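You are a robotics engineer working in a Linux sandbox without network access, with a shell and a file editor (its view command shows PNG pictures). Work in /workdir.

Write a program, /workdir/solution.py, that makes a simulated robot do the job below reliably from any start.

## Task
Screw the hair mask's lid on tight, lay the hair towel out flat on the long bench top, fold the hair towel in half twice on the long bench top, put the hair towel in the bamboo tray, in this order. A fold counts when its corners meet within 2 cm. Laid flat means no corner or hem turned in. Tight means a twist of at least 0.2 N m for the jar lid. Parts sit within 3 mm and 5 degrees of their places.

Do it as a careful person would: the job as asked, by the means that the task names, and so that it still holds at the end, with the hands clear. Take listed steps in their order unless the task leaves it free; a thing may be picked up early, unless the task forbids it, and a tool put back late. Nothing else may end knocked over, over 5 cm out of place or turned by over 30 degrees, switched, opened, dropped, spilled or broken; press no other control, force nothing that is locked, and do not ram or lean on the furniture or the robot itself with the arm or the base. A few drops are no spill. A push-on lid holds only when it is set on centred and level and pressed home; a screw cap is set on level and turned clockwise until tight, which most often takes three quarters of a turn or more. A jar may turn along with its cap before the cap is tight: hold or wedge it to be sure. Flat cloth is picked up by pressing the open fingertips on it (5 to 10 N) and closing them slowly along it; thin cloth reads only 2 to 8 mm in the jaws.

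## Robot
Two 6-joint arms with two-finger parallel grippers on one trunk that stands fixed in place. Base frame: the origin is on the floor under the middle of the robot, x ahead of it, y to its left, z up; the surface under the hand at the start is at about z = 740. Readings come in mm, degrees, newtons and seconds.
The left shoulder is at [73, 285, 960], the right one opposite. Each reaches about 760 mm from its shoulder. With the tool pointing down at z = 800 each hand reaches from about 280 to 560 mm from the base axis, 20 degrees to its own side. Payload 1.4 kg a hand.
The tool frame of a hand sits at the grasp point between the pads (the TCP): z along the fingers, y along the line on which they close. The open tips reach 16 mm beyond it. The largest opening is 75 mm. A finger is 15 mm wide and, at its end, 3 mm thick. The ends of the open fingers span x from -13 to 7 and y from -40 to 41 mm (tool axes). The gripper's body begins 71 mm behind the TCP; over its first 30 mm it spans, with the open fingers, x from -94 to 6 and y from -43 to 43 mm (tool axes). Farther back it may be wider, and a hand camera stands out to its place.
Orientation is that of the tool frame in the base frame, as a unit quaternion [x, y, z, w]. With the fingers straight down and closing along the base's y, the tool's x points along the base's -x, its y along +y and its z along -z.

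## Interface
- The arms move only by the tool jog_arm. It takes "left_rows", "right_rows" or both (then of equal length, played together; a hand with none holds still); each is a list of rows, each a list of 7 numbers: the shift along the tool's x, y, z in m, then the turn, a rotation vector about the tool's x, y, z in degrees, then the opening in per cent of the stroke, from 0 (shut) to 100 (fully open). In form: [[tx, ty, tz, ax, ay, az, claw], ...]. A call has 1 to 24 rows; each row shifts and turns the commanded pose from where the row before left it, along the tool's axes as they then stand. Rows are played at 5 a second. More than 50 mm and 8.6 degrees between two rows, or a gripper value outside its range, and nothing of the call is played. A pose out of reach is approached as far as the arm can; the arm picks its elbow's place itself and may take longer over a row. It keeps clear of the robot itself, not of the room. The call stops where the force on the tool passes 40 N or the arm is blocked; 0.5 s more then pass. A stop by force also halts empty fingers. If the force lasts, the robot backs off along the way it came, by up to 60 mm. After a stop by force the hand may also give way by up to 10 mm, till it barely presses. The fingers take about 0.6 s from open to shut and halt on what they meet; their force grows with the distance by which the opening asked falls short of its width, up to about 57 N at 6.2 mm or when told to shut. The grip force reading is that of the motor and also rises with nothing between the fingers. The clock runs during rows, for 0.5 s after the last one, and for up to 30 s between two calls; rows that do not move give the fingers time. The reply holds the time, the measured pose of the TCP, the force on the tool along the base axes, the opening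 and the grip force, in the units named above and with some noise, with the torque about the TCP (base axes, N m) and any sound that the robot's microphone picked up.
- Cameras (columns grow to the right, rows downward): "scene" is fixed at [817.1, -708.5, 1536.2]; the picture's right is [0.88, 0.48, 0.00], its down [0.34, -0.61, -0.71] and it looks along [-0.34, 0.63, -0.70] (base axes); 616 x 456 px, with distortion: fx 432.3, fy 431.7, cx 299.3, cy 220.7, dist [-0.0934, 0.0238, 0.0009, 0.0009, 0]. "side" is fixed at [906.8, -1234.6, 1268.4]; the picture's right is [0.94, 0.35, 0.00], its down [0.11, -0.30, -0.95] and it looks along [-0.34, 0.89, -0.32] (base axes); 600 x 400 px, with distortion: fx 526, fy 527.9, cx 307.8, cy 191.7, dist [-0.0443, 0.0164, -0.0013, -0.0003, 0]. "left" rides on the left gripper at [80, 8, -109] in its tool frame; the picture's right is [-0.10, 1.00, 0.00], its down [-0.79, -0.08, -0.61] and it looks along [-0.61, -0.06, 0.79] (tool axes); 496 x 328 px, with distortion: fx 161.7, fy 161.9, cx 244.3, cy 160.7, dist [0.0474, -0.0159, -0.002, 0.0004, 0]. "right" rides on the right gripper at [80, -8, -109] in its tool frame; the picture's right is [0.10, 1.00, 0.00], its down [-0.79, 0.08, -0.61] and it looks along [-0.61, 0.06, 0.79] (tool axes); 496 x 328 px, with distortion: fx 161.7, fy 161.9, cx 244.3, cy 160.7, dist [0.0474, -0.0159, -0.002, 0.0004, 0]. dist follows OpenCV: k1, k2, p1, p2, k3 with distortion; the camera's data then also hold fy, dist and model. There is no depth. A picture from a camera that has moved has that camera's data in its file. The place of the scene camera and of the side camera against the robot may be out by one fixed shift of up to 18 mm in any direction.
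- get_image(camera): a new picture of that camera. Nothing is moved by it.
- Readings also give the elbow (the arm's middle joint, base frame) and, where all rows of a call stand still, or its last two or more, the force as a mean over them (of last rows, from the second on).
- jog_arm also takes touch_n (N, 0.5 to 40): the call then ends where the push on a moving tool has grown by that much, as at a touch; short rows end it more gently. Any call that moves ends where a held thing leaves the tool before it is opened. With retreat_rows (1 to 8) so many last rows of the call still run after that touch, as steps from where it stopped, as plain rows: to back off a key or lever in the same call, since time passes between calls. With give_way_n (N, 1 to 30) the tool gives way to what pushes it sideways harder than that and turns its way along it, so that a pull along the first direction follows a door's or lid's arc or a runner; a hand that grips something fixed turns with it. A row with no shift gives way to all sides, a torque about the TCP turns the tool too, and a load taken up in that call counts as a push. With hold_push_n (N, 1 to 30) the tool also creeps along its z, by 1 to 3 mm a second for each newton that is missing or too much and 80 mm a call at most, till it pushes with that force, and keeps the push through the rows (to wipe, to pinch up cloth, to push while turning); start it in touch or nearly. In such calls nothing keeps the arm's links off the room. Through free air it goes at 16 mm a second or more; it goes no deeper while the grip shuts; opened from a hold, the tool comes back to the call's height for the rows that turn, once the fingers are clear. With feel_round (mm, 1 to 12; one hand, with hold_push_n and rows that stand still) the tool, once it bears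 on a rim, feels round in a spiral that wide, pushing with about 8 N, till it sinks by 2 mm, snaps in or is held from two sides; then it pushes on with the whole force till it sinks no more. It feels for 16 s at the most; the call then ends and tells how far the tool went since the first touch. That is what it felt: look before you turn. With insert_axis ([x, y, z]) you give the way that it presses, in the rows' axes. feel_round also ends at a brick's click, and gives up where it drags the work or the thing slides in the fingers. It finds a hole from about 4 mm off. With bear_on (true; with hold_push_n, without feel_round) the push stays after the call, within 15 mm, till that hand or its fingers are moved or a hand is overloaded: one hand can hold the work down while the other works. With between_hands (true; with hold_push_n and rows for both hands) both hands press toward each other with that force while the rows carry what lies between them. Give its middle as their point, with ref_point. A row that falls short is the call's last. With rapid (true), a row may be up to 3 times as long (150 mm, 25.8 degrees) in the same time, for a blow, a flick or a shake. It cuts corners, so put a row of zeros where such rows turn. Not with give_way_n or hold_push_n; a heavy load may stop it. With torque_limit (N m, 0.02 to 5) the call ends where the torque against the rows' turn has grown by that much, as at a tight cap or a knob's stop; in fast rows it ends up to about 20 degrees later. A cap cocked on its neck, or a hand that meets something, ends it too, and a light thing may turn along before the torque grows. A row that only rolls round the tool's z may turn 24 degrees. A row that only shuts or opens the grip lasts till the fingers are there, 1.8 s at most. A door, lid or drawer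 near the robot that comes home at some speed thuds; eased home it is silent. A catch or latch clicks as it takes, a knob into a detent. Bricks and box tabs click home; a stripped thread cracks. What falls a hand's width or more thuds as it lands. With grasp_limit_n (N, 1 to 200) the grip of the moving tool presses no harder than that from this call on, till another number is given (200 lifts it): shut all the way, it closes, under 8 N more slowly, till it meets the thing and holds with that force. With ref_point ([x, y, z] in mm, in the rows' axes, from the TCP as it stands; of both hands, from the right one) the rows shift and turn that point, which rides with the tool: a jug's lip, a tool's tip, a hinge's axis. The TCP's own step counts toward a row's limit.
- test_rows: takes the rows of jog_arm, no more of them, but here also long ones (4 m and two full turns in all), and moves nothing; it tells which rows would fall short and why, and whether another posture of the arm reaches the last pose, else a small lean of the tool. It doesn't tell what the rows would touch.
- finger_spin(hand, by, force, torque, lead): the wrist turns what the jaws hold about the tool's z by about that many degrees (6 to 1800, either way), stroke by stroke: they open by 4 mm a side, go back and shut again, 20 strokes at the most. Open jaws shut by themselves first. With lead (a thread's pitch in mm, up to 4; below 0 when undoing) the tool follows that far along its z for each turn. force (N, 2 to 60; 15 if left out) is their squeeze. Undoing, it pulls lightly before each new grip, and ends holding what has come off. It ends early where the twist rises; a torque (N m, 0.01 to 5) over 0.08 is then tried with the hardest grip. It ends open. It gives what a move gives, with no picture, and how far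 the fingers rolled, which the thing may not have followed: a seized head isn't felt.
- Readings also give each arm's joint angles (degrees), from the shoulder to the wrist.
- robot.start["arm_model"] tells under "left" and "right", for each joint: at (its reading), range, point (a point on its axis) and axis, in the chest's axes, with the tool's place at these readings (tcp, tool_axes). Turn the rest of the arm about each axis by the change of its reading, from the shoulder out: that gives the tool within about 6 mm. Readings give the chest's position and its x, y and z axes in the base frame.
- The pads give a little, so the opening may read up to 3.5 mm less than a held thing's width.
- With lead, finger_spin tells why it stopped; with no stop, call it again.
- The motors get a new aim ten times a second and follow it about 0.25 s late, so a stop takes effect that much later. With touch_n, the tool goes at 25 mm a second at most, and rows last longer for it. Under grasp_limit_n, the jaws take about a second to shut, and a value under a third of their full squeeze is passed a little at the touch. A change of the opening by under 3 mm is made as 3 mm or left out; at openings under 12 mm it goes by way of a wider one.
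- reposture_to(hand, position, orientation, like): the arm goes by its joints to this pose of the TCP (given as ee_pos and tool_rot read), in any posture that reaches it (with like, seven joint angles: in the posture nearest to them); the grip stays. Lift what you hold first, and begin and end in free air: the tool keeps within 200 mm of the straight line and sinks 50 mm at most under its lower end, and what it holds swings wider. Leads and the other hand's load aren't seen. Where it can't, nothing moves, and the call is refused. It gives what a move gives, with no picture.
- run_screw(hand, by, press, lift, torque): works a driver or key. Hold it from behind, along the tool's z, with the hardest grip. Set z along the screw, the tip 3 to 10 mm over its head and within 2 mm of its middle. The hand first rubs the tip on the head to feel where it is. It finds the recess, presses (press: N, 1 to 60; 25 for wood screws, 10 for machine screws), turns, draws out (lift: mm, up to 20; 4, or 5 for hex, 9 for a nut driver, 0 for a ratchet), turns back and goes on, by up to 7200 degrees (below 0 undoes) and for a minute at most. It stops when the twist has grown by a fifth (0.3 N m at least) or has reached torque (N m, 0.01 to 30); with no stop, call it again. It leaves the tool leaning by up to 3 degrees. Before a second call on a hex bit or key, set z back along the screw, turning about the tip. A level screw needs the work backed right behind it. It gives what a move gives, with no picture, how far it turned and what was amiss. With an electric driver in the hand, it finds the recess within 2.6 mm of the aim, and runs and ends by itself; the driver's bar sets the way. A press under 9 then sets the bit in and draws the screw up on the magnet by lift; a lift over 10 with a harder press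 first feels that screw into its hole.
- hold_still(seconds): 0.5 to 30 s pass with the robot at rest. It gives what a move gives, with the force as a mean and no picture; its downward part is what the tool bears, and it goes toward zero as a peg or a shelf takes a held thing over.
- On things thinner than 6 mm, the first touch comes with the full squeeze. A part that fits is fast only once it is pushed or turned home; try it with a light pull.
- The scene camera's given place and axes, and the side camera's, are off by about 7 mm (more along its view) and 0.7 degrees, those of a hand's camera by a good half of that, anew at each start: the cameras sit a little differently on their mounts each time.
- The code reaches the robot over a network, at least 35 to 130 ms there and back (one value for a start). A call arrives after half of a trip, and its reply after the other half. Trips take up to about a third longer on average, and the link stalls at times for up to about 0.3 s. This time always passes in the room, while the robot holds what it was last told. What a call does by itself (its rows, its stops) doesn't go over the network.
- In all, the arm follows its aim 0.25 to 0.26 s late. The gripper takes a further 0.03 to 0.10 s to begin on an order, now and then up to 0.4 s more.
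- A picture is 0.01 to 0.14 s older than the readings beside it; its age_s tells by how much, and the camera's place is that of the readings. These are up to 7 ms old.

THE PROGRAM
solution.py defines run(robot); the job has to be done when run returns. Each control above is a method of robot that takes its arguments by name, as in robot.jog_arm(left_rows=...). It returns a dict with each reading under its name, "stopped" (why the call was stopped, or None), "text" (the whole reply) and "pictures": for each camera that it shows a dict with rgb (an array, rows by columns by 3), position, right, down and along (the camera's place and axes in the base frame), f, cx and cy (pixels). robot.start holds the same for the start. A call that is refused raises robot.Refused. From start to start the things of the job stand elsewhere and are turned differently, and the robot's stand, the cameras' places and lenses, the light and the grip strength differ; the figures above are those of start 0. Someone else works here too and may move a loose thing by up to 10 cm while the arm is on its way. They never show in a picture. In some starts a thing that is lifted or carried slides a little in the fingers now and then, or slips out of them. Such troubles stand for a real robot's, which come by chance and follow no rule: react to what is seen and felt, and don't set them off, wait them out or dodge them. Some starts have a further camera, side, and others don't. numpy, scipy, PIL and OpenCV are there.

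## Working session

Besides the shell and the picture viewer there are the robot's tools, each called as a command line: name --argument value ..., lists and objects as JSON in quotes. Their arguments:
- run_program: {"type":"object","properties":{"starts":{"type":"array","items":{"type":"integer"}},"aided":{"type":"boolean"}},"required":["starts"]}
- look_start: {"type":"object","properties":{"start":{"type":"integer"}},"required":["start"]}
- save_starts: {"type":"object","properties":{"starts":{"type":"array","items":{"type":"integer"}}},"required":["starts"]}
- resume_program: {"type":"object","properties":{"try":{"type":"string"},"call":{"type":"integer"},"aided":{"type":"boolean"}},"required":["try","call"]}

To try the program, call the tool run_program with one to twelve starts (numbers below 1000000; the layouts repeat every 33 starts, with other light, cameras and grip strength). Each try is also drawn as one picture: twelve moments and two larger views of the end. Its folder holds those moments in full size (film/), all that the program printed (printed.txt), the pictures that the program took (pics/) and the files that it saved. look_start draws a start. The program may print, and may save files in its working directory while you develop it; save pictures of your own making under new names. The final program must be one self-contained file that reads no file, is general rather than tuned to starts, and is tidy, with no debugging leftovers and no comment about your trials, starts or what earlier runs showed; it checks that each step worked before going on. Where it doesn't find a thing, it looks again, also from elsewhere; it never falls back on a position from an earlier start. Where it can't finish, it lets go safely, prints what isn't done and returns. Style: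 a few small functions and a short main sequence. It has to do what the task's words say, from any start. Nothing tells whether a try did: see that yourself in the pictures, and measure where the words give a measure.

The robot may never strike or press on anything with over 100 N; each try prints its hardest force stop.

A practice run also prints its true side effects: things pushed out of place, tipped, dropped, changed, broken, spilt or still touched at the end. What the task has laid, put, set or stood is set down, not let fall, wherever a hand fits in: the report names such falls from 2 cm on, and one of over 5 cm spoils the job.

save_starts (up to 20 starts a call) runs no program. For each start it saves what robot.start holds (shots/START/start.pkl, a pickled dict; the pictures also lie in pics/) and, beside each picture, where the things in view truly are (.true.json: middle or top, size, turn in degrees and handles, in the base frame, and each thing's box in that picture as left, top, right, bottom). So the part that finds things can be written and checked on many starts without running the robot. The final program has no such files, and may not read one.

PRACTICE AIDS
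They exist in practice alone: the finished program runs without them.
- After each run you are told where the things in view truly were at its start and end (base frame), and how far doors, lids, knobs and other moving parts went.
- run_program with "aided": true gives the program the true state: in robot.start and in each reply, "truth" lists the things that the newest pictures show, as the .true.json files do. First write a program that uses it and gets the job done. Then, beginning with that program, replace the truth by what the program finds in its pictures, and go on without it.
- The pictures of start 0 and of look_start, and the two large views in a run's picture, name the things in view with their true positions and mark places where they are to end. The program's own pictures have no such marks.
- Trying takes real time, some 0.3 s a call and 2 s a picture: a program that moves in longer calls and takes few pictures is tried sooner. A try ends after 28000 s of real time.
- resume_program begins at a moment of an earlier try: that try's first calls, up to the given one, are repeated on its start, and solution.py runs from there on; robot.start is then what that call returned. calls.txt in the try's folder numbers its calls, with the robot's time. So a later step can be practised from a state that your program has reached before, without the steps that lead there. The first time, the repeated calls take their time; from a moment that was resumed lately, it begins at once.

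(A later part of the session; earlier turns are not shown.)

```bash
cd /workdir/dev; cat src/e_towel.py; cat job_all.py; cat lg.sh
```

```text
# ----------------------------------------------------------------- the towel

WIDTH, LENGTH = 262.0, 436.0
HELD = WIDTH / 2 - 9
JAWS = 44.0
REACH = 650.0
PINCH_PUSH = 7.0


def find_site(room):
    """Where the towel can lie flat with its corners in reach: x of the shape points away."""
    centres, best = grid([450, 0], 420, 7)[35:85].reshape(-1, 3), (np.inf, None)
    things = (room.tray.outline(12)[0], 22), (room.board.outline(12)[0], 12), (room.places[CLOSED][None], 90)
    for yaw in range(-30, 61, 5):
        towel = Shape([0, 0], yaw, (WIDTH, LENGTH))
        margins = [towel.outside(points - centres[:, None]).min(1) - gap for points, gap in things]
        margins.append(-25 - room.bench.outside(centres[:, None] + towel.outline(4)[0]).max(1))
        cost = abs(yaw) / 3 + sum(12 * np.maximum(-margin, 0) + np.maximum(20 - margin, 0) for margin in margins)
        for arm in room.body.arms:
            near, far, wrist = ((centres + towel.point([x, 180 * arm.sign]) - arm.base)[:, :2]
                                for x in (-HELD, HELD, HELD - 170))
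            cost += np.maximum(norm(far) - 520, 0) / 2 + 10 * np.maximum(norm(wrist) - 485, 0)
            cost += 4 * np.maximum(220 - near[:, 0], 0) + 4 * np.maximum(295 - norm(near), 0) + norm(wrist) / 50
        if cost.min() < best[0]:
            best = cost.min(), Shape(centres[cost.argmin()], yaw, (WIDTH, LENGTH))
    return best[1]


def cloth(picture, points):
    """A vote that is 1 on the towel and -1 off it."""
    return np.clip((TOWEL_TINT / 2 - 0.01 - picture.tints(points)) / 0.06, -1, 1)


class Patch:
    """The towel as pictures show it from above, within a square."""

    def __init__(self, room, pictures, centre, half, height=5.0):
        self.grid = grid(centre, half, 2, height)
        self.votes = blend(pictures, self.grid, cloth, 0.002)
        blue = ((self.votes > 0) & (room.bench.outside(self.grid) < 0)).astype(np.uint8)
        blue = cv2.morphologyEx(blue, cv2.MORPH_OPEN, np.ones((2, 2), np.uint8))
        blue[:-1, :-1] = blue[1:, 1:]
        _, labels, stats, _ = cv2.connectedComponentsWithStats(blue)
        large = np.flatnonzero(stats[1:, cv2.CC_STAT_AREA] > 100) + 1
        self.mask = np.isin(labels, large)
        self.points = self.grid[self.mask]

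    def tip(self, direction):
        """The point that sticks out farthest in this direction."""
        if not len(self.points):
            raise Trouble('the towel is not where it was laid')
        return self.points[(self.points @ direction).argmax()]

    def around(self, point, radius):
        return self.points[norm(self.points - point) < radius]

    def footing(self, arm, yaw, direction):
        """The farthest place in this direction where the arm's open jaws, across the yaw, both stand on cloth."""
        jaws = Shape([0, 0], yaw, (18, JAWS + 10)).outside(grid([0, 0], 36, 2)) < 0
        places = self.grid[cv2.filter2D(self.mask * 1.0, -1, jaws / jaws.sum()) > 0.97]
        places = places[norm((places - arm.base)[:, :2]) < REACH]
        if not len(places):
            raise Trouble('the towel is not where it was laid')
        return places[(places @ direction).argmax()]


def view(arm, point, height=130.0):
    """The pose from which the hand's camera has this point in the middle of its free view."""
    for pitch in range(0, 66, 3):
        back, _, up = turn(1, -pitch) @ [-83, 0, 125]
        ahead = back + (height + up) * np.tan(np.radians(pitch + 12))
        tip = at(point - ahead * unit(flat(point - arm.base)), height)
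        if arm.reaches(tip, arm.posed(tip, pitch)):
            break
    return arm.pose(tip, pitch)


def find_end(room, arm, guess, direction):
    """A place for a pinch just inside the towel's farthest tip in this direction, or None."""
    for _ in range(5):
        arm.grip = 56
        room.body.move({arm: view(arm, guess)})
        patch = Patch(room, [room.look(arm.name)], guess, 200)
        if not len(patch.points):
            return None
        tip = patch.tip(direction)
        last, guess = guess, patch.around(tip, 50).mean(0)
        log('end',arm.name,tip[:2],guess[:2],NEAR(tip))
        if norm(flat(guess - last)) < 20:
            return guess
    return None


def least_tilt(arm, point, yaw, drift=0):
    """How far the hand must tilt to come down on the point, and drift from it, with its jaws across the yaw."""
    places = at(point, 0), at(point, 45), at(point + drift, 0)
    return next((tilt for tilt in range(46) if all(arm.reaches(p, leaning(yaw, tilt)) for p in places)), np.inf)


def level_jaws(arm, point, yaw, drift=0):
    """The tool's axes for a pinch, with the jaws as nearly across the yaw as the arm allows."""
    for turned in sorted(range(-90, 91, 10), key=abs):
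        tilt = least_tilt(arm, point, yaw + turned, drift)
        if tilt < np.inf:
            return leaning(yaw + turned, tilt)
    raise Trouble('the %s hand cannot reach the towel' % arm.name)


def over(arm, place, height, share=0):
    """The pose for a pinch at a place: (point, yaw, drift), and maybe a lean.

    The drift is the hand's way while it closes. The fingers lean that way as far as the arm allows.
    """
    point, yaw, drift, lean = (*place, 0)[:4]
    tool = level_jaws(arm, point, yaw, drift)
    swung = (rotation(angle * np.cross(unit(drift), UP)) @ tool for angle in range(lean, 0, -2))
    tool = next((t for t in swung if all(arm.reaches(at(point, h), t) for h in (0, 55))), tool)
    return at(point + share * drift, height + 8 * np.sin(np.radians(tilt_of(tool)))), tool


def touch(body, places, opening):
    """Press the open fingertips on the cloth."""
    for arm in places:
        arm.grip = opening
    body.move({arm: [over(arm, place, 40), over(arm, place, 14)] for arm, place in places.items()}, speed=130)
    body.settle(places, 2.5)
    body.move({arm: over(arm, place, 2) for arm, place in places.items()}, speed=25)
    body.press(places, PINCH_PUSH)


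def gather(body, places):
    """Close the pressing fingertips along the cloth. True if all hands hold it."""
    body.move({arm: over(arm, place, 3, 1) for arm, place in places.items()}, push=PINCH_PUSH, opening=0, rows=8)
    body.press(places, PINCH_PUSH)
    log('pinch',[(a.name,a.gap,round(tilt_of(a.tool))) for a in places])
    return all(map(has_cloth, places))


def pinch(body, places, opening):
    touch(body, places, opening)
    return gather(body, places)


def has_cloth(arm):
    return arm.grip == 0 and 1.5 < arm.gap < 30


def carry(body, routes, speed=120):
    """Move hands that hold the towel, and make sure that they still do."""
    if not body.move(routes, speed, smooth=True):
        raise Trouble('a hand met something')
    if not all(map(has_cloth, routes)):
        raise Trouble('the towel slipped out of the fingers')


def release(body, drifts, opening):
    """Open the fingers while they press lightly, which spreads the pinched cloth, and rise."""
    body.press(drifts, 3)
    body.move({arm: arm.shifted(drift) for arm, drift in drifts.items()}, push=3, opening=opening, rows=6)
    body.move({arm: arm.shifted(55 * UP) for arm in drifts}, speed=140)


def grab_end(room, arm, guess, direction, inset=0):
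    """Pinch the towel at its farthest tip in this direction, or this much farther in."""
    for attempt in range(3):
        guess = find_end(room, arm, guess, direction)
        if guess is None:
            break
        point = guess - (inset + 8 * attempt) * direction
        if pinch(room.body, {arm: (point, bearing(point - arm.base), np.zeros(3))}, 52 + 8 * attempt):
            return
        release(room.body, {arm: np.zeros(3)}, 52)
    raise Trouble('the towel could not be pinched')


def lay_tail(room, arm):
    """Let the towel hang from one hand, then draw it down so that its lowest corner trails.

    Returns the tip of that corner, as the other hand sees it.
    """
    body, site, other = room.body, room.site, room.body.other(arm)
    x = site.centre[0] - 20
    y = arm.sign * max(arm.sign * site.centre[1] - 160, 300 - np.sqrt(650 ** 2 - (x - 60) ** 2))
    start = arm.goal()[0]
    rise = [arm.pose(at(start, 200), 25), arm.pose(at((start + at([x, y], 0)) / 2, 470), 70)]
    carry(body, {arm: rise + [arm.pose(at([x, y], 530), 75)]}, 240)
    TW('hang')
    body.move({arm: [arm.pose(at([x, y + arm.sign * along], height), pitch)
                     for along, height, pitch in ((40, 480, 65), (280, 250, 40), (520, 65, 15))]}, smooth=True)
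    TW('tail')
    middle = at([x, y + 80 * arm.sign], 0)
    body.move({other: view(other, middle, 220)})
    return Patch(room, [room.look(other.name)], middle, 300).tip(heading(90 * other.sign))


def facing(arm, point, yaw, tilt=0):
    """The hand with its jaws across this yaw; near the bench both fingertips are at one height."""
    if point[2] < BENCH_Z + 60:
        return arm.pose(point, tilt, yaw=yaw)
    return arm.pose(point, tilt, np.clip(wrap(yaw - bearing(point - arm.base)), -100, 100))


def both(body, site, half, *stops):
    """Routes for hands that hold a line 2 * half long across the site: stops are (x, height, tilt)."""
    return {arm: [facing(arm, at(site.point([x, half * arm.sign]), height), site.yaw, tilt)
                  for x, height, tilt in stops] for arm in body.arms}


def stretch(body, site, stop):
    """Lift the cloth and draw the hands apart till it is taut. Returns half their distance."""
    half = norm(flat(body.left.tip - body.right.tip)) / 2 - 10
    carry(body, {arm: [arm.shifted(40 * UP)] + route for arm, route in both(body, site, half, stop).items()}, 200)
    while half < 260:
        half += 12
        body.move(both(body, site, half, stop), speed=60)
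        taut = norm(body.left.tip - body.right.tip) / 2
        if half - taut > 10:
            break
    return taut


def clear_line(room, half, x):
    """The site, moved along its length till hands that let go at x, half out from its middle, miss the tray."""
    site = room.site
    side = np.sign((room.tray.centre - site.centre) @ site.axes[:, 1])
    shift = next((s for s in range(0, 60, 5) if room.tray.outside(site.point([x, side * (half + JAWS - s)])) > 22), 60)
    if shift: log('   clear shift',shift)
    return Shape(site.point([0, -side * shift]), site.yaw)


def hold_diagonal(room, folded):
    """Get two opposite corners into the hands: the lowest point of a hanging towel is a corner.

    A folded towel is first taken well inside its edges, where only its top layer is caught.
    """
    body = room.body
    way = unit(flat(body.left.base - room.heap.centre))
    tip = room.heap.centre + 120 * way
    for hanging in range(5):
        holder = room.nearest(tip)
        taker = body.other(holder)
        body.move({taker: parked(taker)})
        grab_end(room, holder, tip - 30 * way, way, 25 * (folded and not hanging))
        tip, way = lay_tail(room, holder), heading(90 * taker.sign)
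        log('tip',tip[:2],NEAR(tip),'apart %.0f'%norm(flat(tip - holder.tip)))
        if hanging and norm(flat(tip - holder.tip)) > 400:
            return grab_end(room, taker, tip - 30 * way, way)
        body.set_grip({holder: 56}, 3)
        body.move({holder: holder.shifted(80 * UP)})
    raise Trouble('the towel does not hang open')


def lay_flaps(room):
    """Stretch the diagonal and lay it down, with the two other corners trailing outward."""
    body = room.body
    half = stretch(body, room.site, (100, 290, 35))
    TW('diagonal')
    line = clear_line(room, half, -108)
    body.move(both(body, line, half, (140, 215, 30), (-10, 80, 15), (-108, 14, 5)), smooth=True, speed=160)
    release(body, {arm: np.zeros(3) for arm in body.arms}, 52)
    TW('flaps')


def hem_signs(picture, points):
    """Where a hem shows that runs along the second index: as an outline, or as a thin shadow."""
    def beside(plane, steps):
        return np.roll(plane, steps, 0), np.roll(plane, -steps, 0)

    rgb = picture.colours(picture.pixels(points))
    on, light = (cv2.blur(np.nan_to_num(plane).astype(np.float32), (15, 1))
                 for plane in (cloth(picture, points), np.log(rgb.sum(-1) + 10)))
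    inner, outer = beside(on, 4)
    shadow = (np.minimum(*beside(light, 3)) - light) / 0.03 - 0.4
    return np.clip(np.where(outer > 0.5, shadow, -outer), 0, 1) * (inner > 0.5)


def find_hem(pictures, site, side):
    """The long hem that lies on top and faces this side (1 is far), and how much of it shows."""
    lattice, best = grid([0, 0], 330, 2)[70:-70, :, :2] * [side, 1], (-1, None)
    for turned in range(-44, 45, 4):
        points = Shape(site.centre, site.yaw + turned, height=6).point(lattice)
        signs = np.max([hem_signs(picture, points) for picture in pictures], 0)
        near = cv2.blur(cv2.dilate(signs, np.ones((9, 1))), (1, 5))
        score = cv2.blur(near, (int(LENGTH / 2), 1), borderType=cv2.BORDER_CONSTANT)
        if score.max() > best[0]:
            best = score.max(), Shape(points.reshape(-1, 3)[score.argmax()], site.yaw + turned)
    return best


def lay_edge(room, side):
    """Brush the hanging towel's free edge onto the bench and draw the held edge to this side."""
    body = room.body
    half = min(stretch(body, room.site, (-150 * side, 300, 5)), LENGTH / 2)
    TW('edge')
    line = clear_line(room, half, side * HELD)
    stops = (-150, 262, 5), (-140, 225, 5), (-45, 125, 5), (65, 40, 5), (HELD, 9, 5)
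    body.move(both(body, line, half, *[(side * x, *rest) for x, *rest in stops]), smooth=True, speed=160)
    release(body, {arm: line.axes[:, 1] * arm.sign * JAWS / 2 for arm in body.arms}, JAWS)
    TW('released')


def boxed(points, yaw):
    """The smallest rectangle round the points, with its yaw as near to this one as can be."""
    centre, size, turned = cv2.minAreaRect(points[:, :2].astype(np.float32))
    quarters = round((yaw - turned) / 90)
    return Shape(centre, turned + 90 * quarters, size[::-1] if quarters % 2 else size)


def outline(room, pictures, expected):
    """The rectangle that the towel fills, and the depth of the deepest dent in it."""
    patch = Patch(room, pictures, expected.centre, expected.size[1] / 2 + 160)
    if not len(patch.points):
        raise Trouble('the towel is not where it was laid')
    box = boxed(patch.points, expected.yaw)
    missing = cv2.distanceTransform(1 - patch.mask.astype(np.uint8), cv2.DIST_L2, 5) * 2
    return box, missing[box.outside(patch.grid) < 0].max()


def bluntness(room, picture, box, key):
    """How much of the tip is missing at the corner key = (far or near, left or right)."""
    patch = Patch(room, [picture], box.point(key * box.size / 2), 160, 4)
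    if not len(patch.points):
        return np.inf
    near = patch.around(patch.tip(box.axes @ key), 100)
    square = boxed(near, box.yaw)
    return norm((near - square.point(key * (square.size + 2) / 2))[:, :2]).min()


class Sheet:
    """The towel as it lies, seen from above each of its corners."""

    def __init__(self, room, expected, first=1):
        body, pictures = room.body, {}
        for side in first, -first:
            body.move({arm: view(arm, expected.point([side, arm.sign] * expected.size / 2 * [0.65, 0.8]), 170)
                       for arm in body.arms})
            pictures.update({(side, arm.sign): room.look(arm.name) for arm in body.arms})
        self.pictures = list(pictures.values())
        self.box, dent = outline(room, self.pictures, expected)
        blunt = max(bluntness(room, picture, self.box, key) for key, picture in pictures.items())
        self.flat = dent < 28 and blunt < 10 and all(self.box.size > [WIDTH - 8, LENGTH - 18])
        log('sheet',self.flat,self.box.centre[:2],'%.1f'%self.box.yaw,self.box.size,'dent %.0f blunt %.0f'%(dent,blunt)); TW('   ')


def hem_ends(room, hem, side):
    """For each hand, the place for a pinch at its end of the hem, as seen from right above."""
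    body, frame = room.body, hem.axes * [side, 1]
    places = {arm: hem.centre + frame @ [-9, (LENGTH / 2 - 27) * arm.sign] for arm in body.arms}
    for _ in range(3):
        body.move({arm: view(arm, places[arm], 120) for arm in body.arms})
        last, places = places, {
            arm: Patch(room, [room.look(arm.name)], places[arm], 130).footing(arm, hem.yaw, frame @ [0.7, arm.sign])
            for arm in body.arms}
        for arm in body.arms: log('hem end',arm.name,places[arm][:2],NEAR(places[arm]))
        if max(norm(flat(places[arm] - last[arm])) for arm in body.arms) < 25:
            break
    return places


def inward(arm, hem):
    """The way a hand goes while it closes, so that its inner finger stands still."""
    return -JAWS / 2 * arm.sign * hem.axes[:, 1]


def take_hem(room, hem, side):
    """Grip both ends of a long hem. True if both hands hold."""
    places = hem_ends(room, hem, side)
    return pinch(room.body, {arm: (place, hem.yaw, inward(arm, hem)) for arm, place in places.items()}, JAWS)


def lay_flat(room, folded):
    """Open the towel, then lift it by its top hem and lay it out, from either side in turn, till it is flat."""
    hold_diagonal(room, folded)
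    lay_flaps(room)
    side = 1
    for _ in range(9):
        sheet = Sheet(room, room.site, -side)
        if sheet.flat:
            return sheet.box
        score, hem = find_hem(sheet.pictures, room.site, side)
        log('hem %.2f'%score,hem.yaw-room.site.yaw)
        if score < 0.6:
            break
        if take_hem(room, hem, side):
            lay_edge(room, side)
            side = -side
        else:
            release(room.body, {arm: -inward(arm, hem) for arm in room.body.arms}, JAWS)
    raise Trouble('the towel does not come to lie flat')
import sys; sys.path.insert(0,'/workdir/dev')
import dv,jp,traceback
def run(robot):
    S=dv.Spy(robot); jp.G['S']=S
    init=dv.Room.__init__
    def made(room,r): init(room,r); jp.G['b']=room.body
    dv.Room.__init__=made
    try: dv.run(S)
    except Exception: dv.log('ERROR',*[l.strip()[-90:] for l in traceback.format_exc().split('\n') if 'File' in l or ': ' in l][-4:])
    dv.log('END',S.n,'t %.0f'%S.t)
#!/bin/bash
# lg.sh RUN [grep pattern]
for d in /workdir/runs/$(printf %03d $1)_*; do echo "== ${d##*_}"; grep -E "${2:-.}" $d/log.txt | cut -c1-${3:-200}; done
```

```bash
cd /workdir/dev; cat pk.py; cat ../solution.py; cat ../runs/113_start13/log.txt | grep -v sway | cut -c1-220; nproc
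```

```text
from tw import *
def packet(S,room,b):
    G['b']=b; room.places={CLOSED:np.array([250,-560,740.])}; room.slack=30
    a=b.left; a.grip=75; pic(S,'left','right'); C=S.C(); c=np.array(S.truth['hair towel']['centre'])
    box=Shape(c,bearing(C.mean(0)-c)-62,(131,218))
    b.move({b.right:parked(b.right),a:view(a,box.centre,200)})
    box=outline(room,[room.look(a.name)],box)[0]; state(S,box,'start'); return a,box
def even(room,arm,box,side,out=100,pull=30,high=30):
    b=room.body; o=side*box.axes[:,1]
    straddle(room,arm,box,side,0,62,10,30,out)
    start,tool=arm.goal(); tw_=unit(flat(start-arm.base))
    def way(*st): return {arm:[leaned(arm,at(start+x*o,h),tool,tw_) for x,h in st]}
    carry(b,way((0,high),(pull-15,max(36,high/2)),(pull,20)),100); LOC(box,'over')
    b.move(way((pull+13,20)),60,opening=40,rows=8); b.move(way((pull+27,20)),60,opening=70,rows=3)
    place=Shape(box.centre+pull*o,box.yaw,(131,218))
    b.move({arm:way((pull+27,110))[arm]+[view(arm,place.centre,200)]},speed=120)
    return outline(room,[room.look(arm.name)],place)[0]
def hang(room,arm,box,out):
    poses,place=bench_way(room,arm,lift_packet(room,arm,box,1,out),box,1)
    return outline(room,[lay_packet(room,arm,poses,place)],place)[0]
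def tray(S,room,box):
    try: put_in_tray(room,box,1)
    except Trouble as e: log('## trouble',e)
    state(S,Shape(room.tray.centre,room.tray.yaw-90+180*(np.cos(np.radians(room.tray.yaw))<0),(131,218)),'tray')
def strip_of(S,room,b):
    G['b']=b; room.places={CLOSED:np.array([250,-560,740.])}; room.slack=30
    pic(S,'left'); return check_strip(room,strip_box(S))
def midfold(S,room,strip,side=1,opening=56,end=150,x=0):
    b=room.body; arm=room.nearest(room.tray.centre); al=side*strip.axes[:,1]
    b.move({b.other(arm):parked(b.other(arm))})
    log('strip',strip.centre,strip.yaw); LOC(strip,'before')
    pinch(b,{arm:(strip.point([x,0]),strip.yaw,np.zeros(3))},opening); LOC(strip,'pinched')
    start,tool=arm.goal()
    def way(*st): return {arm:[leaned(arm,at(start+y*al,h),tool,-al,l) for y,h,l in st]}
    carry(b,way((0,60,0),(0,150,0),(-20,265,10),(end-320,265,20))); LOC(strip,'up'); log('lean',rotation_vector(arm.tool@tool.T)); pic(S,arm.name,'right')
    b.move(way((end-310,235,20),(end-190,185,30)),speed=100); LOC(strip,'touched'); pic(S,arm.name)
    b.move(way((end-110,118,40),(end-30,42,45),(end,20,45)),speed=100); b.settle([arm]); LOC(strip,'over')
    b.set_grip({arm:30},4)
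    b.move({arm:leaned(arm,arm.goal()[0]-60*arm.goal()[1][:,2],arm.goal()[1],-al)},speed=100)
    place=Shape(start+(end-95)*al,strip.yaw,(131,218))
    b.move({arm:view(arm,place.centre,200)})
    box=outline(room,[room.look(arm.name)],place)[0]; log('box',box.size,(box.centre-place.centre)@place.axes,box.yaw-place.yaw); LOC(box,'laid')
    return box
def shear(room,arm,box,out=80,extra=30,most=30,high=235,tag='',pull=0):
    """straddle, hang, lay with more lean"""
    b=room.body; o=box.axes[:,1]
    straddle(room,arm,box,1,0,62,10,most,out)
    start,tool=arm.goal(); tw_=unit(flat(start-arm.base)); R=rotation(-extra*box.axes[:,0])
    log('  lean at grip %.0f'%np.degrees(np.arcsin(-tool[:,2]@o)),'gap',arm.gap,'from hem',(start-box.centre)@o-box.size[1]/2)
    def way(*st): return {arm:[leaned(arm,at(start+x*o,h),rotation(-e*extra*box.axes[:,0])@tool,tw_) for x,h,e in st]}
    if high>200:
        carry(b,way((-2,30,0),(-16,120,0),(-36,235,.5)))
        carry(b,way((pull-180,235,.5),(pull-180,187,.5),(pull-125,160,1),(pull-55,95,1),(pull-15,40,1),(pull,24,1)),100)
    else:
        carry(b,way((-2,30,0),(-10,high,.5),(pull-20,max(high/2,30),1),(pull,24,1)),100)
    b.settle([arm]); LOC(box,'over'); pic(S_[0],arm.name)
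    p,t=arm.goal()
    b.move({arm:(p+6*UP+5*o,t)},60,opening=36,rows=6)
    b.move({arm:leaned(arm,arm.goal()[0]-70*t[:,2],t,tw_)},speed=80)
    place=Shape(box.centre+(pull+5)*o,box.yaw,(131,218))
    b.move({arm:[arm.shifted(50*UP),view(arm,place.centre,200)]},speed=120)
    nb=outline(room,[room.look(arm.name)],place)[0]; state(G['S'],nb,tag); log('  box',nb.size,(nb.centre-box.centre)@box.axes,nb.yaw-box.yaw); return nb
class _S:
    def __getitem__(s,i): return G['S']
S_=_S()
def slide(room,arm,strip,side,way=12,push=4,inx=22,iny=30,grip=0):
    b=room.body; o=side*strip.axes[:,1]
    b.move({arm:view(arm,strip.point([30,side*(LENGTH/2-30)]),110)})
    near,far,hem=towel_end(room,arm,strip,side); log('  ends %.0f %.0f %.0f'%(near,far,hem))
    p=strip.point([far-inx,hem-side*iny]); place=(p,strip.yaw,way*o)
    arm.grip=grip
    b.move({arm:[over(arm,place,45),over(arm,place,20)]},speed=130); b.settle([arm],2.0)
    b.move({arm:over(arm,place,10)},speed=25); b.press([arm],push); LOC(strip,'pressed')
    b.move({arm:over(arm,place,10,1)},speed=15,push=push); b.press([arm],push); LOC(strip,'slid')
    b.move({arm:arm.shifted(60*UP)},speed=100); LOC(strip,'left')
def straddle2(room,arm,box,out,back,depth=62,thickness=10,loose=24):
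    """like straddle, but the jaws shut with this lean"""
    body,o=room.body,box.axes[:,1]; side=1
    end=box.point([out-WIDTH/4,box.size[1]/2]); arm.grip=75
    for _ in range(4):
        tilt=sweep(arm,box,1,end-depth*o,0,thickness,30)[1]
        body.move({arm:arm.pose(at(end-10*o-35*box.axes[:,0],75),tilt,yaw=box.yaw)})
        near,far,hem=towel_end(room,arm,box,1); last,end=end,box.point([near+out if out>0 else far+out,hem])
        log('  end %.0f %.0f hem %.0f'%(near,far,hem))
        if norm(end-last)<25: break
    pin=end-depth*o; poses,tilt=sweep(arm,box,1,pin,0,thickness,30)
    body.move({arm:poses[:2]},speed=120); body.settle([arm],2.0); body.move({arm:poses[2]},speed=25); body.press([arm],6)
    for pose,opening in zip(poses[3:],(50,32)): body.move({arm:pose},push=6,opening=opening,rows=4)
    def P_(gap,lean):
        for t in range(tilt,60):
            tool=tipped(box,t,lean); p=at(pin,thickness+8*np.sin(np.radians(t)))+gap/2*tool[:,1]
            if arm.reaches(p,tool): return p,tool
    body.move({arm:P_(loose,back)},push=4,opening=loose,rows=5); LOC(box,'leaned'); pic(G['S'],arm.name)
    body.move({arm:P_(14,back)},push=4,opening=16,rows=3)
    body.set_grip({arm:0},3,4); LOC(box,'straddled'); pic(G['S'],arm.name)
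    return tipped(box,tilt,30)
def even2(room,arm,box,out,back,tag='',**k):
    o=box.axes[:,1]; tool=straddle2(room,arm,box,out,back,**k); start,t0=arm.goal(); tw_=unit(flat(start-arm.base))
    carry(room.body,{arm:[leaned(arm,at(start-x*o,h),t,tw_) for x,h,t in ((2,40,t0),(16,120,leaning(box.yaw,tilt_of(t0)*0)),(36,235,tool))]})
    LOC(box,'up')
    poses,place=bench_way(room,arm,turn(2,-bearing(o))@tool,box,1)
    nb=outline(room,[lay_packet(room,arm,poses,place)],place)[0]
    state(G['S'],nb,tag); log('  box',nb.size,(nb.centre-place.centre)@place.axes,'%.1f'%(nb.yaw-place.yaw)); return nb
def fold2(room,strip,side=1,lean0=15,lean1=50,depth=42,thick=5,gd=52,flap=43,low=22,tag='fold2',pics=True):
    body,along=room.body,side*strip.axes[:,1]; dv.GRIP_DEPTH=gd
    arm,tilt,drag=fold_plan(room,strip,side)
    body.move({body.other(arm):parked(body.other(arm))})
    tilt,inside=straddle(room,arm,strip,-side,tilt,depth,thick,lean0); log('  plan',arm.name,tilt,drag,'inside %.0f'%inside)
    if pics: pic(G['S'],arm.name)
    strip=Shape(strip.centre-drag*along,strip.yaw,strip.size)
    def route(goal,*stops): return {arm:[tipped_pose(arm,at(goal-short*along,h),strip,tilt,side*l) for short,h,l in stops]}
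    goal=arm.goal()[0]+(2*(LENGTH/2-flap)-drag)*along
    carry(body,route(goal,(360-drag,25,-lean0),(364,45,-10),(316,95,lean1*.3),(230,140,lean1),(190,150,lean1),(140,135,lean1)))
    for stops in [(70,95,lean1)],[(18,45,lean1),(0,low,lean1)]:
        near,far,hem=towel_end(room,arm,strip,side); log('  dest %.0f %.0f hem %.0f'%(near,far,hem)); LOC(strip,'up')
        goal=strip.point([far-inside+3,hem-side*flap]); carry(body,route(goal,*stops),90)
    body.settle([arm]); LOC(strip,'over'); log('tilt %.0f'%tilt_of(arm.tool))
    if pics: pic(G['S'],arm.name)
    p,t=arm.goal()
    body.move({arm:(p+4*UP,t)},60,opening=26,rows=4)
    body.move({arm:tipped_pose(arm,p+4*UP-60*t[:,2],strip,tilt,side*lean1)},speed=80)
    expected=Shape(strip.point([far-WIDTH/4,hem-side*LENGTH/4]),strip.yaw,(WIDTH/2,LENGTH/2))
    body.move({arm:[arm.shifted(40*UP),view(arm,expected.centre,200)]})
    box=outline(room,[room.look(arm.name)],expected)[0]; state(G['S'],box,tag); log('  box',box.size)
    body.move({arm:parked(arm)}); shots(room,body.left,box,tag); return box
def shots(room,arm,box,tag):
    """pictures of the corner stack with the truth"""
    S=G['S']; b=room.body; arm.grip=75; pics={}
    for name,(x,y),h,t,yaw in (('top',(-15,-35),75,0,0),('end',(10,-10),70,25,-90),('steep',(15,-35),50,5,-90)):
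        try: b.move({arm:arm.pose(at(box.point(np.array([131,box.size[1]])/2+[x,y]),h),t,yaw=box.yaw+yaw)},spin=45); pics[name]=room.look(arm.name)
        except Trouble as e: log('no view',name)
    n=len(glob.glob('/workdir/dev/cs/*.pkl'))
    for p in pics.values(): p.camera=copy.copy(p.camera); p.camera.arm=copy.deepcopy(p.camera.arm)
    pickle.dump(dict(pics=pics,C=S.C(),box=box,tag='%d %s'%(runno(),tag),bench=room.bench),open('/workdir/dev/cs/%03d.pkl'%n,'wb'))
def nudge(room,arm,box,by,inx=22,iny=9,span=72,push=5,tag='',back=0):
    b=room.body; o=box.axes[:,1]; arm.grip=span
    b.move({arm:arm.pose(at(box.point([box.size[0]/2-60,box.size[1]/2-10]),75),0,yaw=box.yaw)})
    near,far,hem=towel_end(room,arm,box,1); log('  end %.0f %.0f hem %.0f'%(near,far,hem))
    place=(box.point([far-inx,hem-iny-span/2]),box.yaw,-by/2*o)
    b.move({arm:[over(arm,place,55),over(arm,place,35)]},speed=130); b.settle([arm],2.0)
    b.move({arm:over(arm,place,10)},speed=25); b.press([arm],push); LOC(box,'pressed')
    b.move({arm:over(arm,place,10,1)},push=push,opening=span-by,rows=5); b.press([arm],push); LOC(box,'closed')
    if back:
        b.move({arm:over(arm,place,10,1-back/by)},push=push,opening=span-by+back,rows=4); LOC(box,'back')
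    b.move({arm:arm.shifted(60*UP)},speed=60); LOC(box,'left'); pic(G['S'],arm.name); state(G['S'],box,tag)
def shift_top(room,strip,side=1,by=14,jaws=38,inx=13,iny=25,lift=45,back=0,push=7):
    b=room.body; places={}; S=G['S']
    b.move({a:a.pose(at(strip.point([15,a.sign*(LENGTH/2-25)]),75),0,yaw=strip.yaw) for a in b.arms})
    for a in b.arms:
        near,far,hem=towel_end(room,a,strip,a.sign); log('  end',a.name,'%.0f %.0f %.0f'%(near,far,hem))
        places[a]=(strip.point([far-inx,hem-a.sign*iny]),strip.yaw,-jaws/2*a.sign*strip.axes[:,1])
    LOC(strip,'before'); touch(b,places,jaws); LOC(strip,'touch'); ok=gather(b,places); LOC(strip,'pinched'); pic(S,'left','right')
    base={a:a.goal() for a in b.arms}
    def way(*st): return {a:[a.pose(at(base[a][0]+x*strip.axes[:,0]+side*y*strip.axes[:,1],h),round(tilt_of(base[a][1])),yaw=yaw_of(base[a][1])) for x,y,h in st] for a in b.arms}
    b.move(way((-2,0,20),(-lift**2/200-2,0,lift+10)),speed=60); LOC(strip,'lifted'); pic(S,'left','right')
    b.move(way((-lift**2/200-2,by+back,lift+10)),speed=40); b.settle(b.arms); LOC(strip,'shifted')
    b.move(way((-2,by,22),(0,by,10)),speed=50); b.settle(b.arms); LOC(strip,'lowered')
    release(b,{a:jaws/2*a.sign*strip.axes[:,1] for a in b.arms},jaws); LOC(strip,'released'); pic(S,'left','right')
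def midfold2(S,room,strip,side=1,opening=60,end=-40,x=0,lean=45,off=0,tag='mid2'):
    b=room.body; arm=room.nearest(strip.centre); al=side*strip.axes[:,1]
    b.move({b.other(arm):parked(b.other(arm))})
    LOC(strip,'before'); mid=((S.C().mean(0)-strip.centre)@strip.axes)[1]
    pinch(b,{arm:(strip.point([x,mid+off]),strip.yaw,np.zeros(3))},opening); LOC(strip,'pinched'); pic(S,arm.name)
    start,tool=arm.goal(); t0=round(tilt_of(tool))
    def way(*st): return {arm:[tipped_pose(arm,at(start+(y+end)*al,h),strip,t0,-side*l) for y,h,l in st]}
    carry(b,way((-end,60,0),(-end,150,0),(-end,240,0))); LOC(strip,'up'); pic(S,arm.name)
    carry(b,way((250,240,25))); LOC(strip,'out'); log('tilt',tilt_of(arm.tool),rotation_vector(arm.tool@tool.T)@strip.axes); pic(S,arm.name,b.other(arm).name)
    b.move(way((240,212,25),(150,175,lean-5)),speed=100); LOC(strip,'touched'); pic(S,arm.name)
    b.move(way((90,112,lean),(25,35,lean),(0,20,lean)),speed=100); b.settle([arm]); LOC(strip,'over'); pic(S,arm.name)
    b.set_grip({arm:30},4)
    p,t=arm.goal(); b.move({arm:(p-55*t[:,2],t)},speed=100)
    place=Shape(start+(end+100)*al,strip.yaw,(131,218))
    b.move({arm:view(arm,place.centre,200)})
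    box=outline(room,[room.look(arm.name)],place)[0]; log('box',box.size,(box.centre-place.centre)@place.axes,box.yaw-place.yaw); LOC(box,'laid'); state(S,box,tag)
    return box
def flat_of(S,room,b):
    G['b']=b; room.places={CLOSED:np.array([250,-560,740.])}; room.slack=30; pic(S,'left'); return tsheet(S)
def SHEAR(tag):
    S=G['S']; b=G['b']; C=S.C(); u=unit(flat(b.left.tip-b.right.tip)); v=np.array([u[1],-u[0],0])
    f=lambda d:'along %5.1f across %5.1f up %5.1f'%(d@u,d@v,d[2])
    log('  shear',tag,'|',f(C[1]-C[0]),'|',f(C[2]-C[3]),'gaps',b.left.gap,b.right.gap)
def fold_over(room,box,side=1,shift=12,jaws=40,edge=7,iny=18,flap=50,high=115,low=20,opening=50,fwd=8,straddled=False):
    b=room.body; S=G['S']; X,Y=box.axes.T; places={}; yaws={}
    for a in b.arms:
        p=box.point([-WIDTH/2+edge+jaws/2,a.sign*(LENGTH/2-iny)])
        yaws[a]=min((box.yaw-90,box.yaw+90),key=lambda y:abs(wrap(y-bearing(p-a.base)))); places[a]=(p,yaws[a],np.zeros(3)); a.grip=jaws
    b.move({a:over(a,places[a],50) for a in b.arms}); LOC(box,'before')
    for a in b.arms:
        near,far,hem=towel_end(room,a,box,a.sign); log('  first',a.name,'%.0f %.0f hem %.0f'%(near,far,hem),yaws[a]-box.yaw)
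        places[a]=(box.point([near+edge+jaws/2,hem-a.sign*iny]),yaws[a],np.zeros(3))
    pinch(b,places,jaws); LOC(box,'pinched'); pic(S,'left','right')
    start={a:a.goal() for a in b.arms}
    def way(goal,*st): return {a:[leaned(a,at(goal[a]+x*X+a.sign*2*Y,h),start[a][1],X) for x,h in st] for a in b.arms}
    g={a:start[a][0] for a in b.arms}
    carry(b,way(g,(0,50),(0,high),(25,high-8))); LOC(box,'up')
    for st in [(-45,75)],[(-10,35),(0,low)]:
        ends={a:towel_end(room,a,box,a.sign) for a in b.arms}; log('  dest',*[np.round(e) for e in ends.values()])
        mid=np.mean([e[2] for e in ends.values()]); half=(start[b.left][0]-start[b.right][0])@Y/2
        g={a:box.point([ends[a][1]-flap,mid+side*shift+a.sign*half]) for a in b.arms}
        carry(b,way(g,*st),80); LOC(box,'on')
    b.settle(b.arms); LOC(box,'over'); pic(S,'left','right'); log('tilts',[round(tilt_of(a.tool)) for a in b.arms])
    b.set_grip({a:opening for a in b.arms},4); LOC(box,'open'); pic(S,'left','right')
    b.move(way(g,(fwd,45),(fwd+15,75)),speed=80); LOC(box,'risen')
    far=np.mean([e[1] for e in ends.values()])
    return check_strip(room,Shape(box.point([far-WIDTH/4,mid]),box.yaw,(WIDTH/2,LENGTH)))
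def fold2p(room,strip,side=1,jaws=44,edge=18,gd=48,flap=68,lean1=20,low=26,opening=56,tag='fold2p',push=7):
    body,along=room.body,side*strip.axes[:,1]; dv.GRIP_DEPTH=gd; S=G['S']
    arm,tilt,drag=fold_plan(room,strip,side); arm.grip=jaws
    body.move({body.other(arm):parked(body.other(arm))})
    end=strip.point([strip.size[0]/2-gd,-side*LENGTH/2])
    body.move({arm:arm.pose(at(end+10*along-35*strip.axes[:,0],75),tilt,yaw=strip.yaw)})
    near,far,hem=towel_end(room,arm,strip,-side); log('  end %.0f %.0f hem %.0f'%(near,far,hem))
    p=strip.point([far-gd,hem+side*(edge+jaws/2)])
    tilt=max(tilt,least_tilt(arm,p,strip.yaw)); tool=leaning(strip.yaw,tilt); H=lambda h:(at(p,h+8*np.sin(np.radians(tilt))),tool)
    body.move({arm:[H(45),H(22)]},speed=130); body.settle([arm],2.0); body.move({arm:H(6)},speed=25); body.press([arm],push); LOC(strip,'down')
    body.move({arm:H(5)},push=push,opening=0,rows=8); body.press([arm],push); LOC(strip,'straddled'); pic(S,arm.name)
    inside=far-(arm.tip-strip.centre)@strip.axes[:,0]
    log('  plan',arm.name,'tilt',tilt,'drag',drag,'inside %.0f'%inside,'gap',arm.gap)
    strip=Shape(strip.centre-drag*along,strip.yaw,strip.size)
    def route(goal,*stops): return {arm:[tipped_pose(arm,at(goal-short*along,h),strip,tilt,side*l) for short,h,l in stops]}
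    run_=LENGTH-flap-edge-jaws/2
    goal=arm.goal()[0]+(run_-drag)*along
    carry(body,route(goal,(run_-drag,30,0),(run_,50,0),(run_-35,100,0),(175,145,5),(125,130,10)))
    for stops in [(65,90,lean1)],[(18,48,lean1),(0,low,lean1)]:
        near,far,hem=towel_end(room,arm,strip,side); log('  dest %.0f %.0f hem %.0f'%(near,far,hem)); LOC(strip,'up')
        goal=strip.point([far-inside+3,hem-side*flap]); carry(body,route(goal,*stops),90)
    body.settle([arm]); LOC(strip,'over'); pic(S,arm.name)
    body.set_grip({arm:opening},4); LOC(strip,'open'); pic(S,arm.name)
    body.move(route(goal,(-14,low+8,lean1),(-38,low+24,lean1),(-52,low+55,lean1)),speed=80)
    expected=Shape(strip.point([far-WIDTH/4,hem-side*LENGTH/4]),strip.yaw,(WIDTH/2,LENGTH/2))
    body.move({arm:view(arm,expected.centre,200)})
    box=check_packet(room,room.look(arm.name),expected,'after the second fold'); state(S,box,tag); return box
def griptest(room,strip,arm,side,tilt,depth,thick=5,most=15):
    b=room.body; S=G['S']; o=side*strip.axes[:,1]; L=dv.LOC; dv.LOC=lambda *a:None
    def ends_(tag):
        C=S.C(); k=[i for i in range(4) if (C[i]-strip.centre)@o>0]; return tag+' '+' '.join('(%d,%d,%d)'%((C[i]-arm.tip)@strip.axes[:,0],(C[i]-arm.tip)@o,C[i,2]-arm.tip[2]) for i in k)
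    pic(S,arm.name); before=ends_('before')
    try: straddle(room,arm,strip,side,tilt,depth,thick,most)
    finally: dv.LOC=L
    g0=arm.gap; s=ends_('shut'); p,t=arm.goal()
    b.move({arm:[(p+25*UP,t),(p+110*UP-45*o,t)]},120,smooth=True); pic(S,arm.name); g1=arm.gap; u=ends_('up')
    b.move({arm:[(p+25*UP+3*o,t),(p+5*UP+3*o,t)]},120,smooth=True)
    b.move({arm:(p+3*UP+(depth/2+3)*o,tipped(strip,tilt,side*6))},push=2,opening=depth+8,rows=6); b.move({arm:arm.shifted(70*UP)},speed=140); pic(S,arm.name)
    log('##',arm.name,'depth',depth,'tilt',tilt,'gap',g0,g1,before,s,u,ends_('after'))
def side_lift(room,arm,packet,out=95,depth=62,lean=30,thick=10):
    box=Shape(packet.centre,packet.yaw-90,packet.size[::-1]); o=-box.axes[:,1]; L=dv.LOC; dv.LOC=lambda b,t:L(packet,t)
    W=dv.WIDTH
    try:
        b=room.body; end=box.point([out-box.size[0]/2,-box.size[1]/2]); arm.grip=75
        for _ in range(3):
            tilt=sweep(arm,box,-1,end-depth*o,0,thick,lean)[1]
            b.move({arm:arm.pose(at(end-10*o-35*box.axes[:,0],85),tilt,yaw=box.yaw)})
            near,far,hem=towel_end(room,arm,box,-1); last,end=end,box.point([near+out,hem]); log('  end',arm.name,'%.0f %.0f hem %.0f'%(near,far,hem),'tilt',tilt)
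            if norm(end-last)<25: break
        poses,tilt=sweep(arm,box,-1,end-depth*o,0,thick,lean)
        b.move({arm:poses[:2]},speed=120); b.settle([arm],2.0); b.move({arm:poses[2]},speed=25); b.press([arm],6); L(packet,'down')
        for pose,opening in zip(poses[3:],(50,32,18,thick+8)): b.move({arm:pose},push=6,opening=opening,rows=4)
        b.set_grip({arm:0},3,5); L(packet,'straddled'); pic(G['S'],arm.name)
    finally: dv.LOC=L
    start,tool=arm.goal()
    carry(b,{arm:[leaned(arm,at(start-back*o,h),tool,unit(flat(start-arm.base))) for back,h in ((2,30),(16,90),(50,170))]}); L(packet,'up'); pic(G['S'],arm.name,'scene')
    return turn(2,-packet.yaw)@tool,(start-packet.centre)@packet.axes
def side_lay(room,arm,tool,off,place,tag,z=0):
    b=room.body; t=turn(2,place.yaw)@tool
    def way(*st): return {arm:[leaned(arm,at(place.point([off[0]+x,off[1]]),h+z),t,-place.axes[:,1]) for x,h in st]}
    carry(b,way((115,170),(115,120),(65,85),(20,46),(0,18)),100); b.settle([arm]); LOC(place,'over'); pic(G['S'],arm.name)
    b.move(way((-13,18)),60,opening=40,rows=6); b.move(way((-20,20)),60,opening=56,rows=2)
    b.move({arm:way((-30,110))[arm]+[view(arm,place.centre,200)]},speed=120)
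    box=outline(room,[room.look(arm.name)],place)[0]; LOC(place,'on the bench'); state(G['S'],box,tag); log('  box',box.size,(box.centre-place.centre)@place.axes); return box
def tray_place(room,arm):
    t=room.tray; axis=bearing(t.centre-arm.base)+wrap(t.yaw-bearing(t.centre-arm.base),180)
    return Shape(t.centre+8*heading(axis+90),axis+90,(131,218))
def packet_any(S,room,b,arm):
    G['b']=b; room.places={CLOSED:np.array([250,-560,740.])}; room.slack=30
    arm.grip=75; pic(S,'left','right'); C=S.C(); c=np.array(S.truth['hair towel']['centre'])
    box=Shape(c,bearing(C.mean(0)-c)-62,(131,218))
    b.move({b.other(arm):parked(b.other(arm)),arm:view(arm,box.centre,200)})
    box=outline(room,[room.look(arm.name)],box)[0]; state(S,box,'start'); log('box',box.centre,box.yaw,box.size); return box
def crease_grip(room,arm,box,side,depth=56,lean=20,thick=10,off=0):
    b=room.body; o=side*box.axes[:,1]; end=box.point([0,side*box.size[1]/2]); arm.grip=min(depth+18,75)
    for _ in range(3):
        tilt=sweep(arm,box,side,end-depth*o,0,thick,lean)[1]
        b.move({arm:arm.pose(at(end-10*o-35*box.axes[:,0],85),tilt,yaw=box.yaw)})
        near,far,hem=towel_end(room,arm,box,side); last,end=end,box.point([(near+far)/2+off,hem]); log('  end',arm.name,'%.0f %.0f hem %.0f'%(near,far,hem),'tilt',tilt)
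        if norm(end-last)<25: break
    poses,tilt=sweep(arm,box,side,end-depth*o,0,thick,lean)
    b.move({arm:poses[:2]},speed=120); b.settle([arm],2.0); b.move({arm:poses[2]},speed=25); b.press([arm],6); LOC(box,'down')
    for pose,opening in zip(poses[3:],(50,32,18,thick+8)): b.move({arm:pose},push=6,opening=opening,rows=4)
    b.set_grip({arm:0},3,5); LOC(box,'straddled'); return tilt
def crease_rep(room,arm,box,home,tag,depth=56,lean=20,lay=None,travel=250,top=228,quick=245,off=0):
    b=room.body; S=G['S']; o=-box.axes[:,1]; lay=lean if lay is None else lay
    tilt=crease_grip(room,arm,box,-1,depth,lean,off=off); start=arm.goal()[0]; oh=-home.axes[:,1]; end=home.point([0,-95])
    def way(f,p,*st): return [tipped_pose(arm,at(p-x*f.axes[:,1],h),f,tilt,-l) for x,h,l in st]
    carry(b,{arm:way(box,start,(-2,30,lean),(-30,120,lean),(-110,200,lean),(-180,top+10,lean))+way(home,end,(-travel,top,lay))}); b.wait(1.0); pic(S,arm.name); LOC(home,'hanging')
    b.move({arm:way(home,end,(-travel+90,top-48,lay),(-100,125,lay))},speed=quick); pic(S,arm.name); LOC(home,'touched')
    carry(b,{arm:way(home,end,(-50,62,lay),(-25,34,lay),(0,24,lay))},100); pic(S,arm.name); LOC(home,'over')
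    b.move({arm:way(home,end,(8,24,lay))},60,opening=44,rows=5)
    b.move({arm:way(home,end,(30,100,lay))+[view(arm,home.centre,200)]},speed=120)
    nb=outline(room,[room.look(arm.name)],home)[0]; state(S,nb,tag); log('  box',nb.size,(nb.centre-home.centre)@home.axes,'%.1f'%(nb.yaw-home.yaw)); return nb
def scoop(room,arm,box,side=1,out=64,depth=72,lean=24,thick=10,most=30,clear=13):
    b=room.body; o=side*box.axes[:,1]; end=box.point([out-WIDTH/4,side*box.size[1]/2]); arm.grip=75
    for _ in range(3):
        tilt=sweep(arm,box,side,end-depth*o,0,thick,most)[1]
        b.move({arm:arm.pose(at(end-10*o-35*box.axes[:,0],75),tilt,yaw=box.yaw)})
        near,far,hem=towel_end(room,arm,box,side); last,end=end,box.point([near+out,hem]); log('  end',arm.name,'%.0f %.0f hem %.0f'%(near,far,hem),'tilt',tilt)
        if norm(end-last)<25: break
    pin=end-depth*o; poses,tilt=sweep(arm,box,side,pin,0,thick,most)
    tool=tipped(box,tilt,side*lean); span=75*np.cos(np.radians(lean))
    def J(x,h): return at(end+x*o,h-1.5+8*np.sin(np.radians(tilt)))-side*37.5*tool[:,1],tool
    b.move({arm:[J(clear,50),J(clear,20)]},speed=120); b.settle([arm],2.0); b.move({arm:J(clear,0)},speed=25); b.press([arm],3); LOC(box,'down')
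    b.move({arm:J(span-depth,0)},speed=30,push=3); LOC(box,'scooped'); pic(G['S'],arm.name)
    g=np.hypot(span,thick+1.5); t2=tipped(box,tilt,side*np.degrees(np.arctan2(thick+1.5,span)))
    b.move({arm:(at(pin,thick+8*np.sin(np.radians(tilt)))+side*g/2*t2[:,1],t2)},push=4,opening=g,rows=4); b.press([arm],6); LOC(box,'pinned')
    for pose,opening in zip(poses[3:],(50,32,18,thick+8)): b.move({arm:pose},push=6,opening=opening,rows=4)
    b.set_grip({arm:0},3,5); LOC(box,'straddled'); pic(G['S'],arm.name)
def scoop_rep(room,arm,box,home,tag,back=8,**k):
    b=room.body; o=box.axes[:,1]; scoop(room,arm,box,**k); start,tool=arm.goal(); tw_=unit(flat(start-arm.base))
    carry(b,{arm:[leaned(arm,at(start-x*o,h),tool,tw_) for x,h in ((2,30),(16,120),(36,225))]}); LOC(box,'up')
    t=turn(2,home.yaw-box.yaw)@tool
    poses=[leaned(arm,at(home.point([0,x-back]),h-5-10*(h>150)),t,tw_) for x,h in LAYING]
    nb=outline(room,[lay_packet(room,arm,poses,home)],home)[0]; LOC(home,'on the bench'); state(G['S'],nb,tag); log('  box',nb.size,(nb.centre-home.centre)@home.axes,'%.1f'%(nb.yaw-home.yaw)); return nb
import sys; sys.path.insert(0,'/workdir/dev')
from pk import *
@guard
def run(S,room,b):
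    strip=fold_lengthwise(room,flat_of(S,room,b),1)
  first [-143.  124.  207.] [-127.  136. -218.]
    before [8] (-131,219,3) (131,214,3) (126,-216,8) (-126,-217,3) top 11.0 tips [-121.  201.   50.   44.] [-122. -200.   57.   44.]
pinch [('left', 7.8, 8), ('right', 2.8, 7)]
    pinched [15] (-116,220,5) (127,214,3) (114,-222,3) (-112,-206,2) top 18.0 tips [-122.  195.    1.    8.] [-110. -196.    2.    3.]
  dest [-40. 125. 202.] [ -25.  109. -229.]
    up [21] (-21,220,112) (135,202,3) (106,-229,3) (-31,-207,113) top 124.0 tips [-26. 197. 110.   2.] [ -29. -196.  114.    3.]
  dest [-11. 126. 204.] [ -18.  110. -229.]
    up [24] (63,214,74) (135,202,3) (106,-229,3) (39,-211,74) top 85.0 tips [ 59. 193.  71.   2.] [  42. -201.   75.    3.]
  dest [-11. 126. 205.] [ -18.  111. -219.]
    up [27] (86,214,42) (135,202,3) (106,-229,3) (62,-211,44) top 55.0 tips [ 81. 192.  39.   2.] [  64. -200.   46.    3.]
    over [32] (97,216,28) (135,202,3) (108,-229,3) (77,-211,20) top 37.0 tips [ 92. 195.  24.   2.] [  79. -201.   23.    3.]
    opened [35] (118,210,15) (135,202,3) (106,-228,3) (88,-210,43) top 43.0 tips [ 93. 195.  31.  50.] [  82. -203.   26.   50.]
    combed [36] (118,210,15) (135,202,3) (106,-229,3) (112,-218,20) top 24.0 tips [110. 196.  61.  50.] [ 101. -203.   74.   50.]
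  strip end left -62 73 hem 211 width 135
  strip end right -67 70 hem -223 width 137
    the first fold [39] (65,214,15) (82,205,3) (53,-226,3) (59,-215,20) top 24.0 tips [ -6. 195. 145.  50.] [ -14. -182.  151.   50.]
    PAIRS 01 19 23 12 | 03 428 12 432 | all 439 open 0.53
2
```

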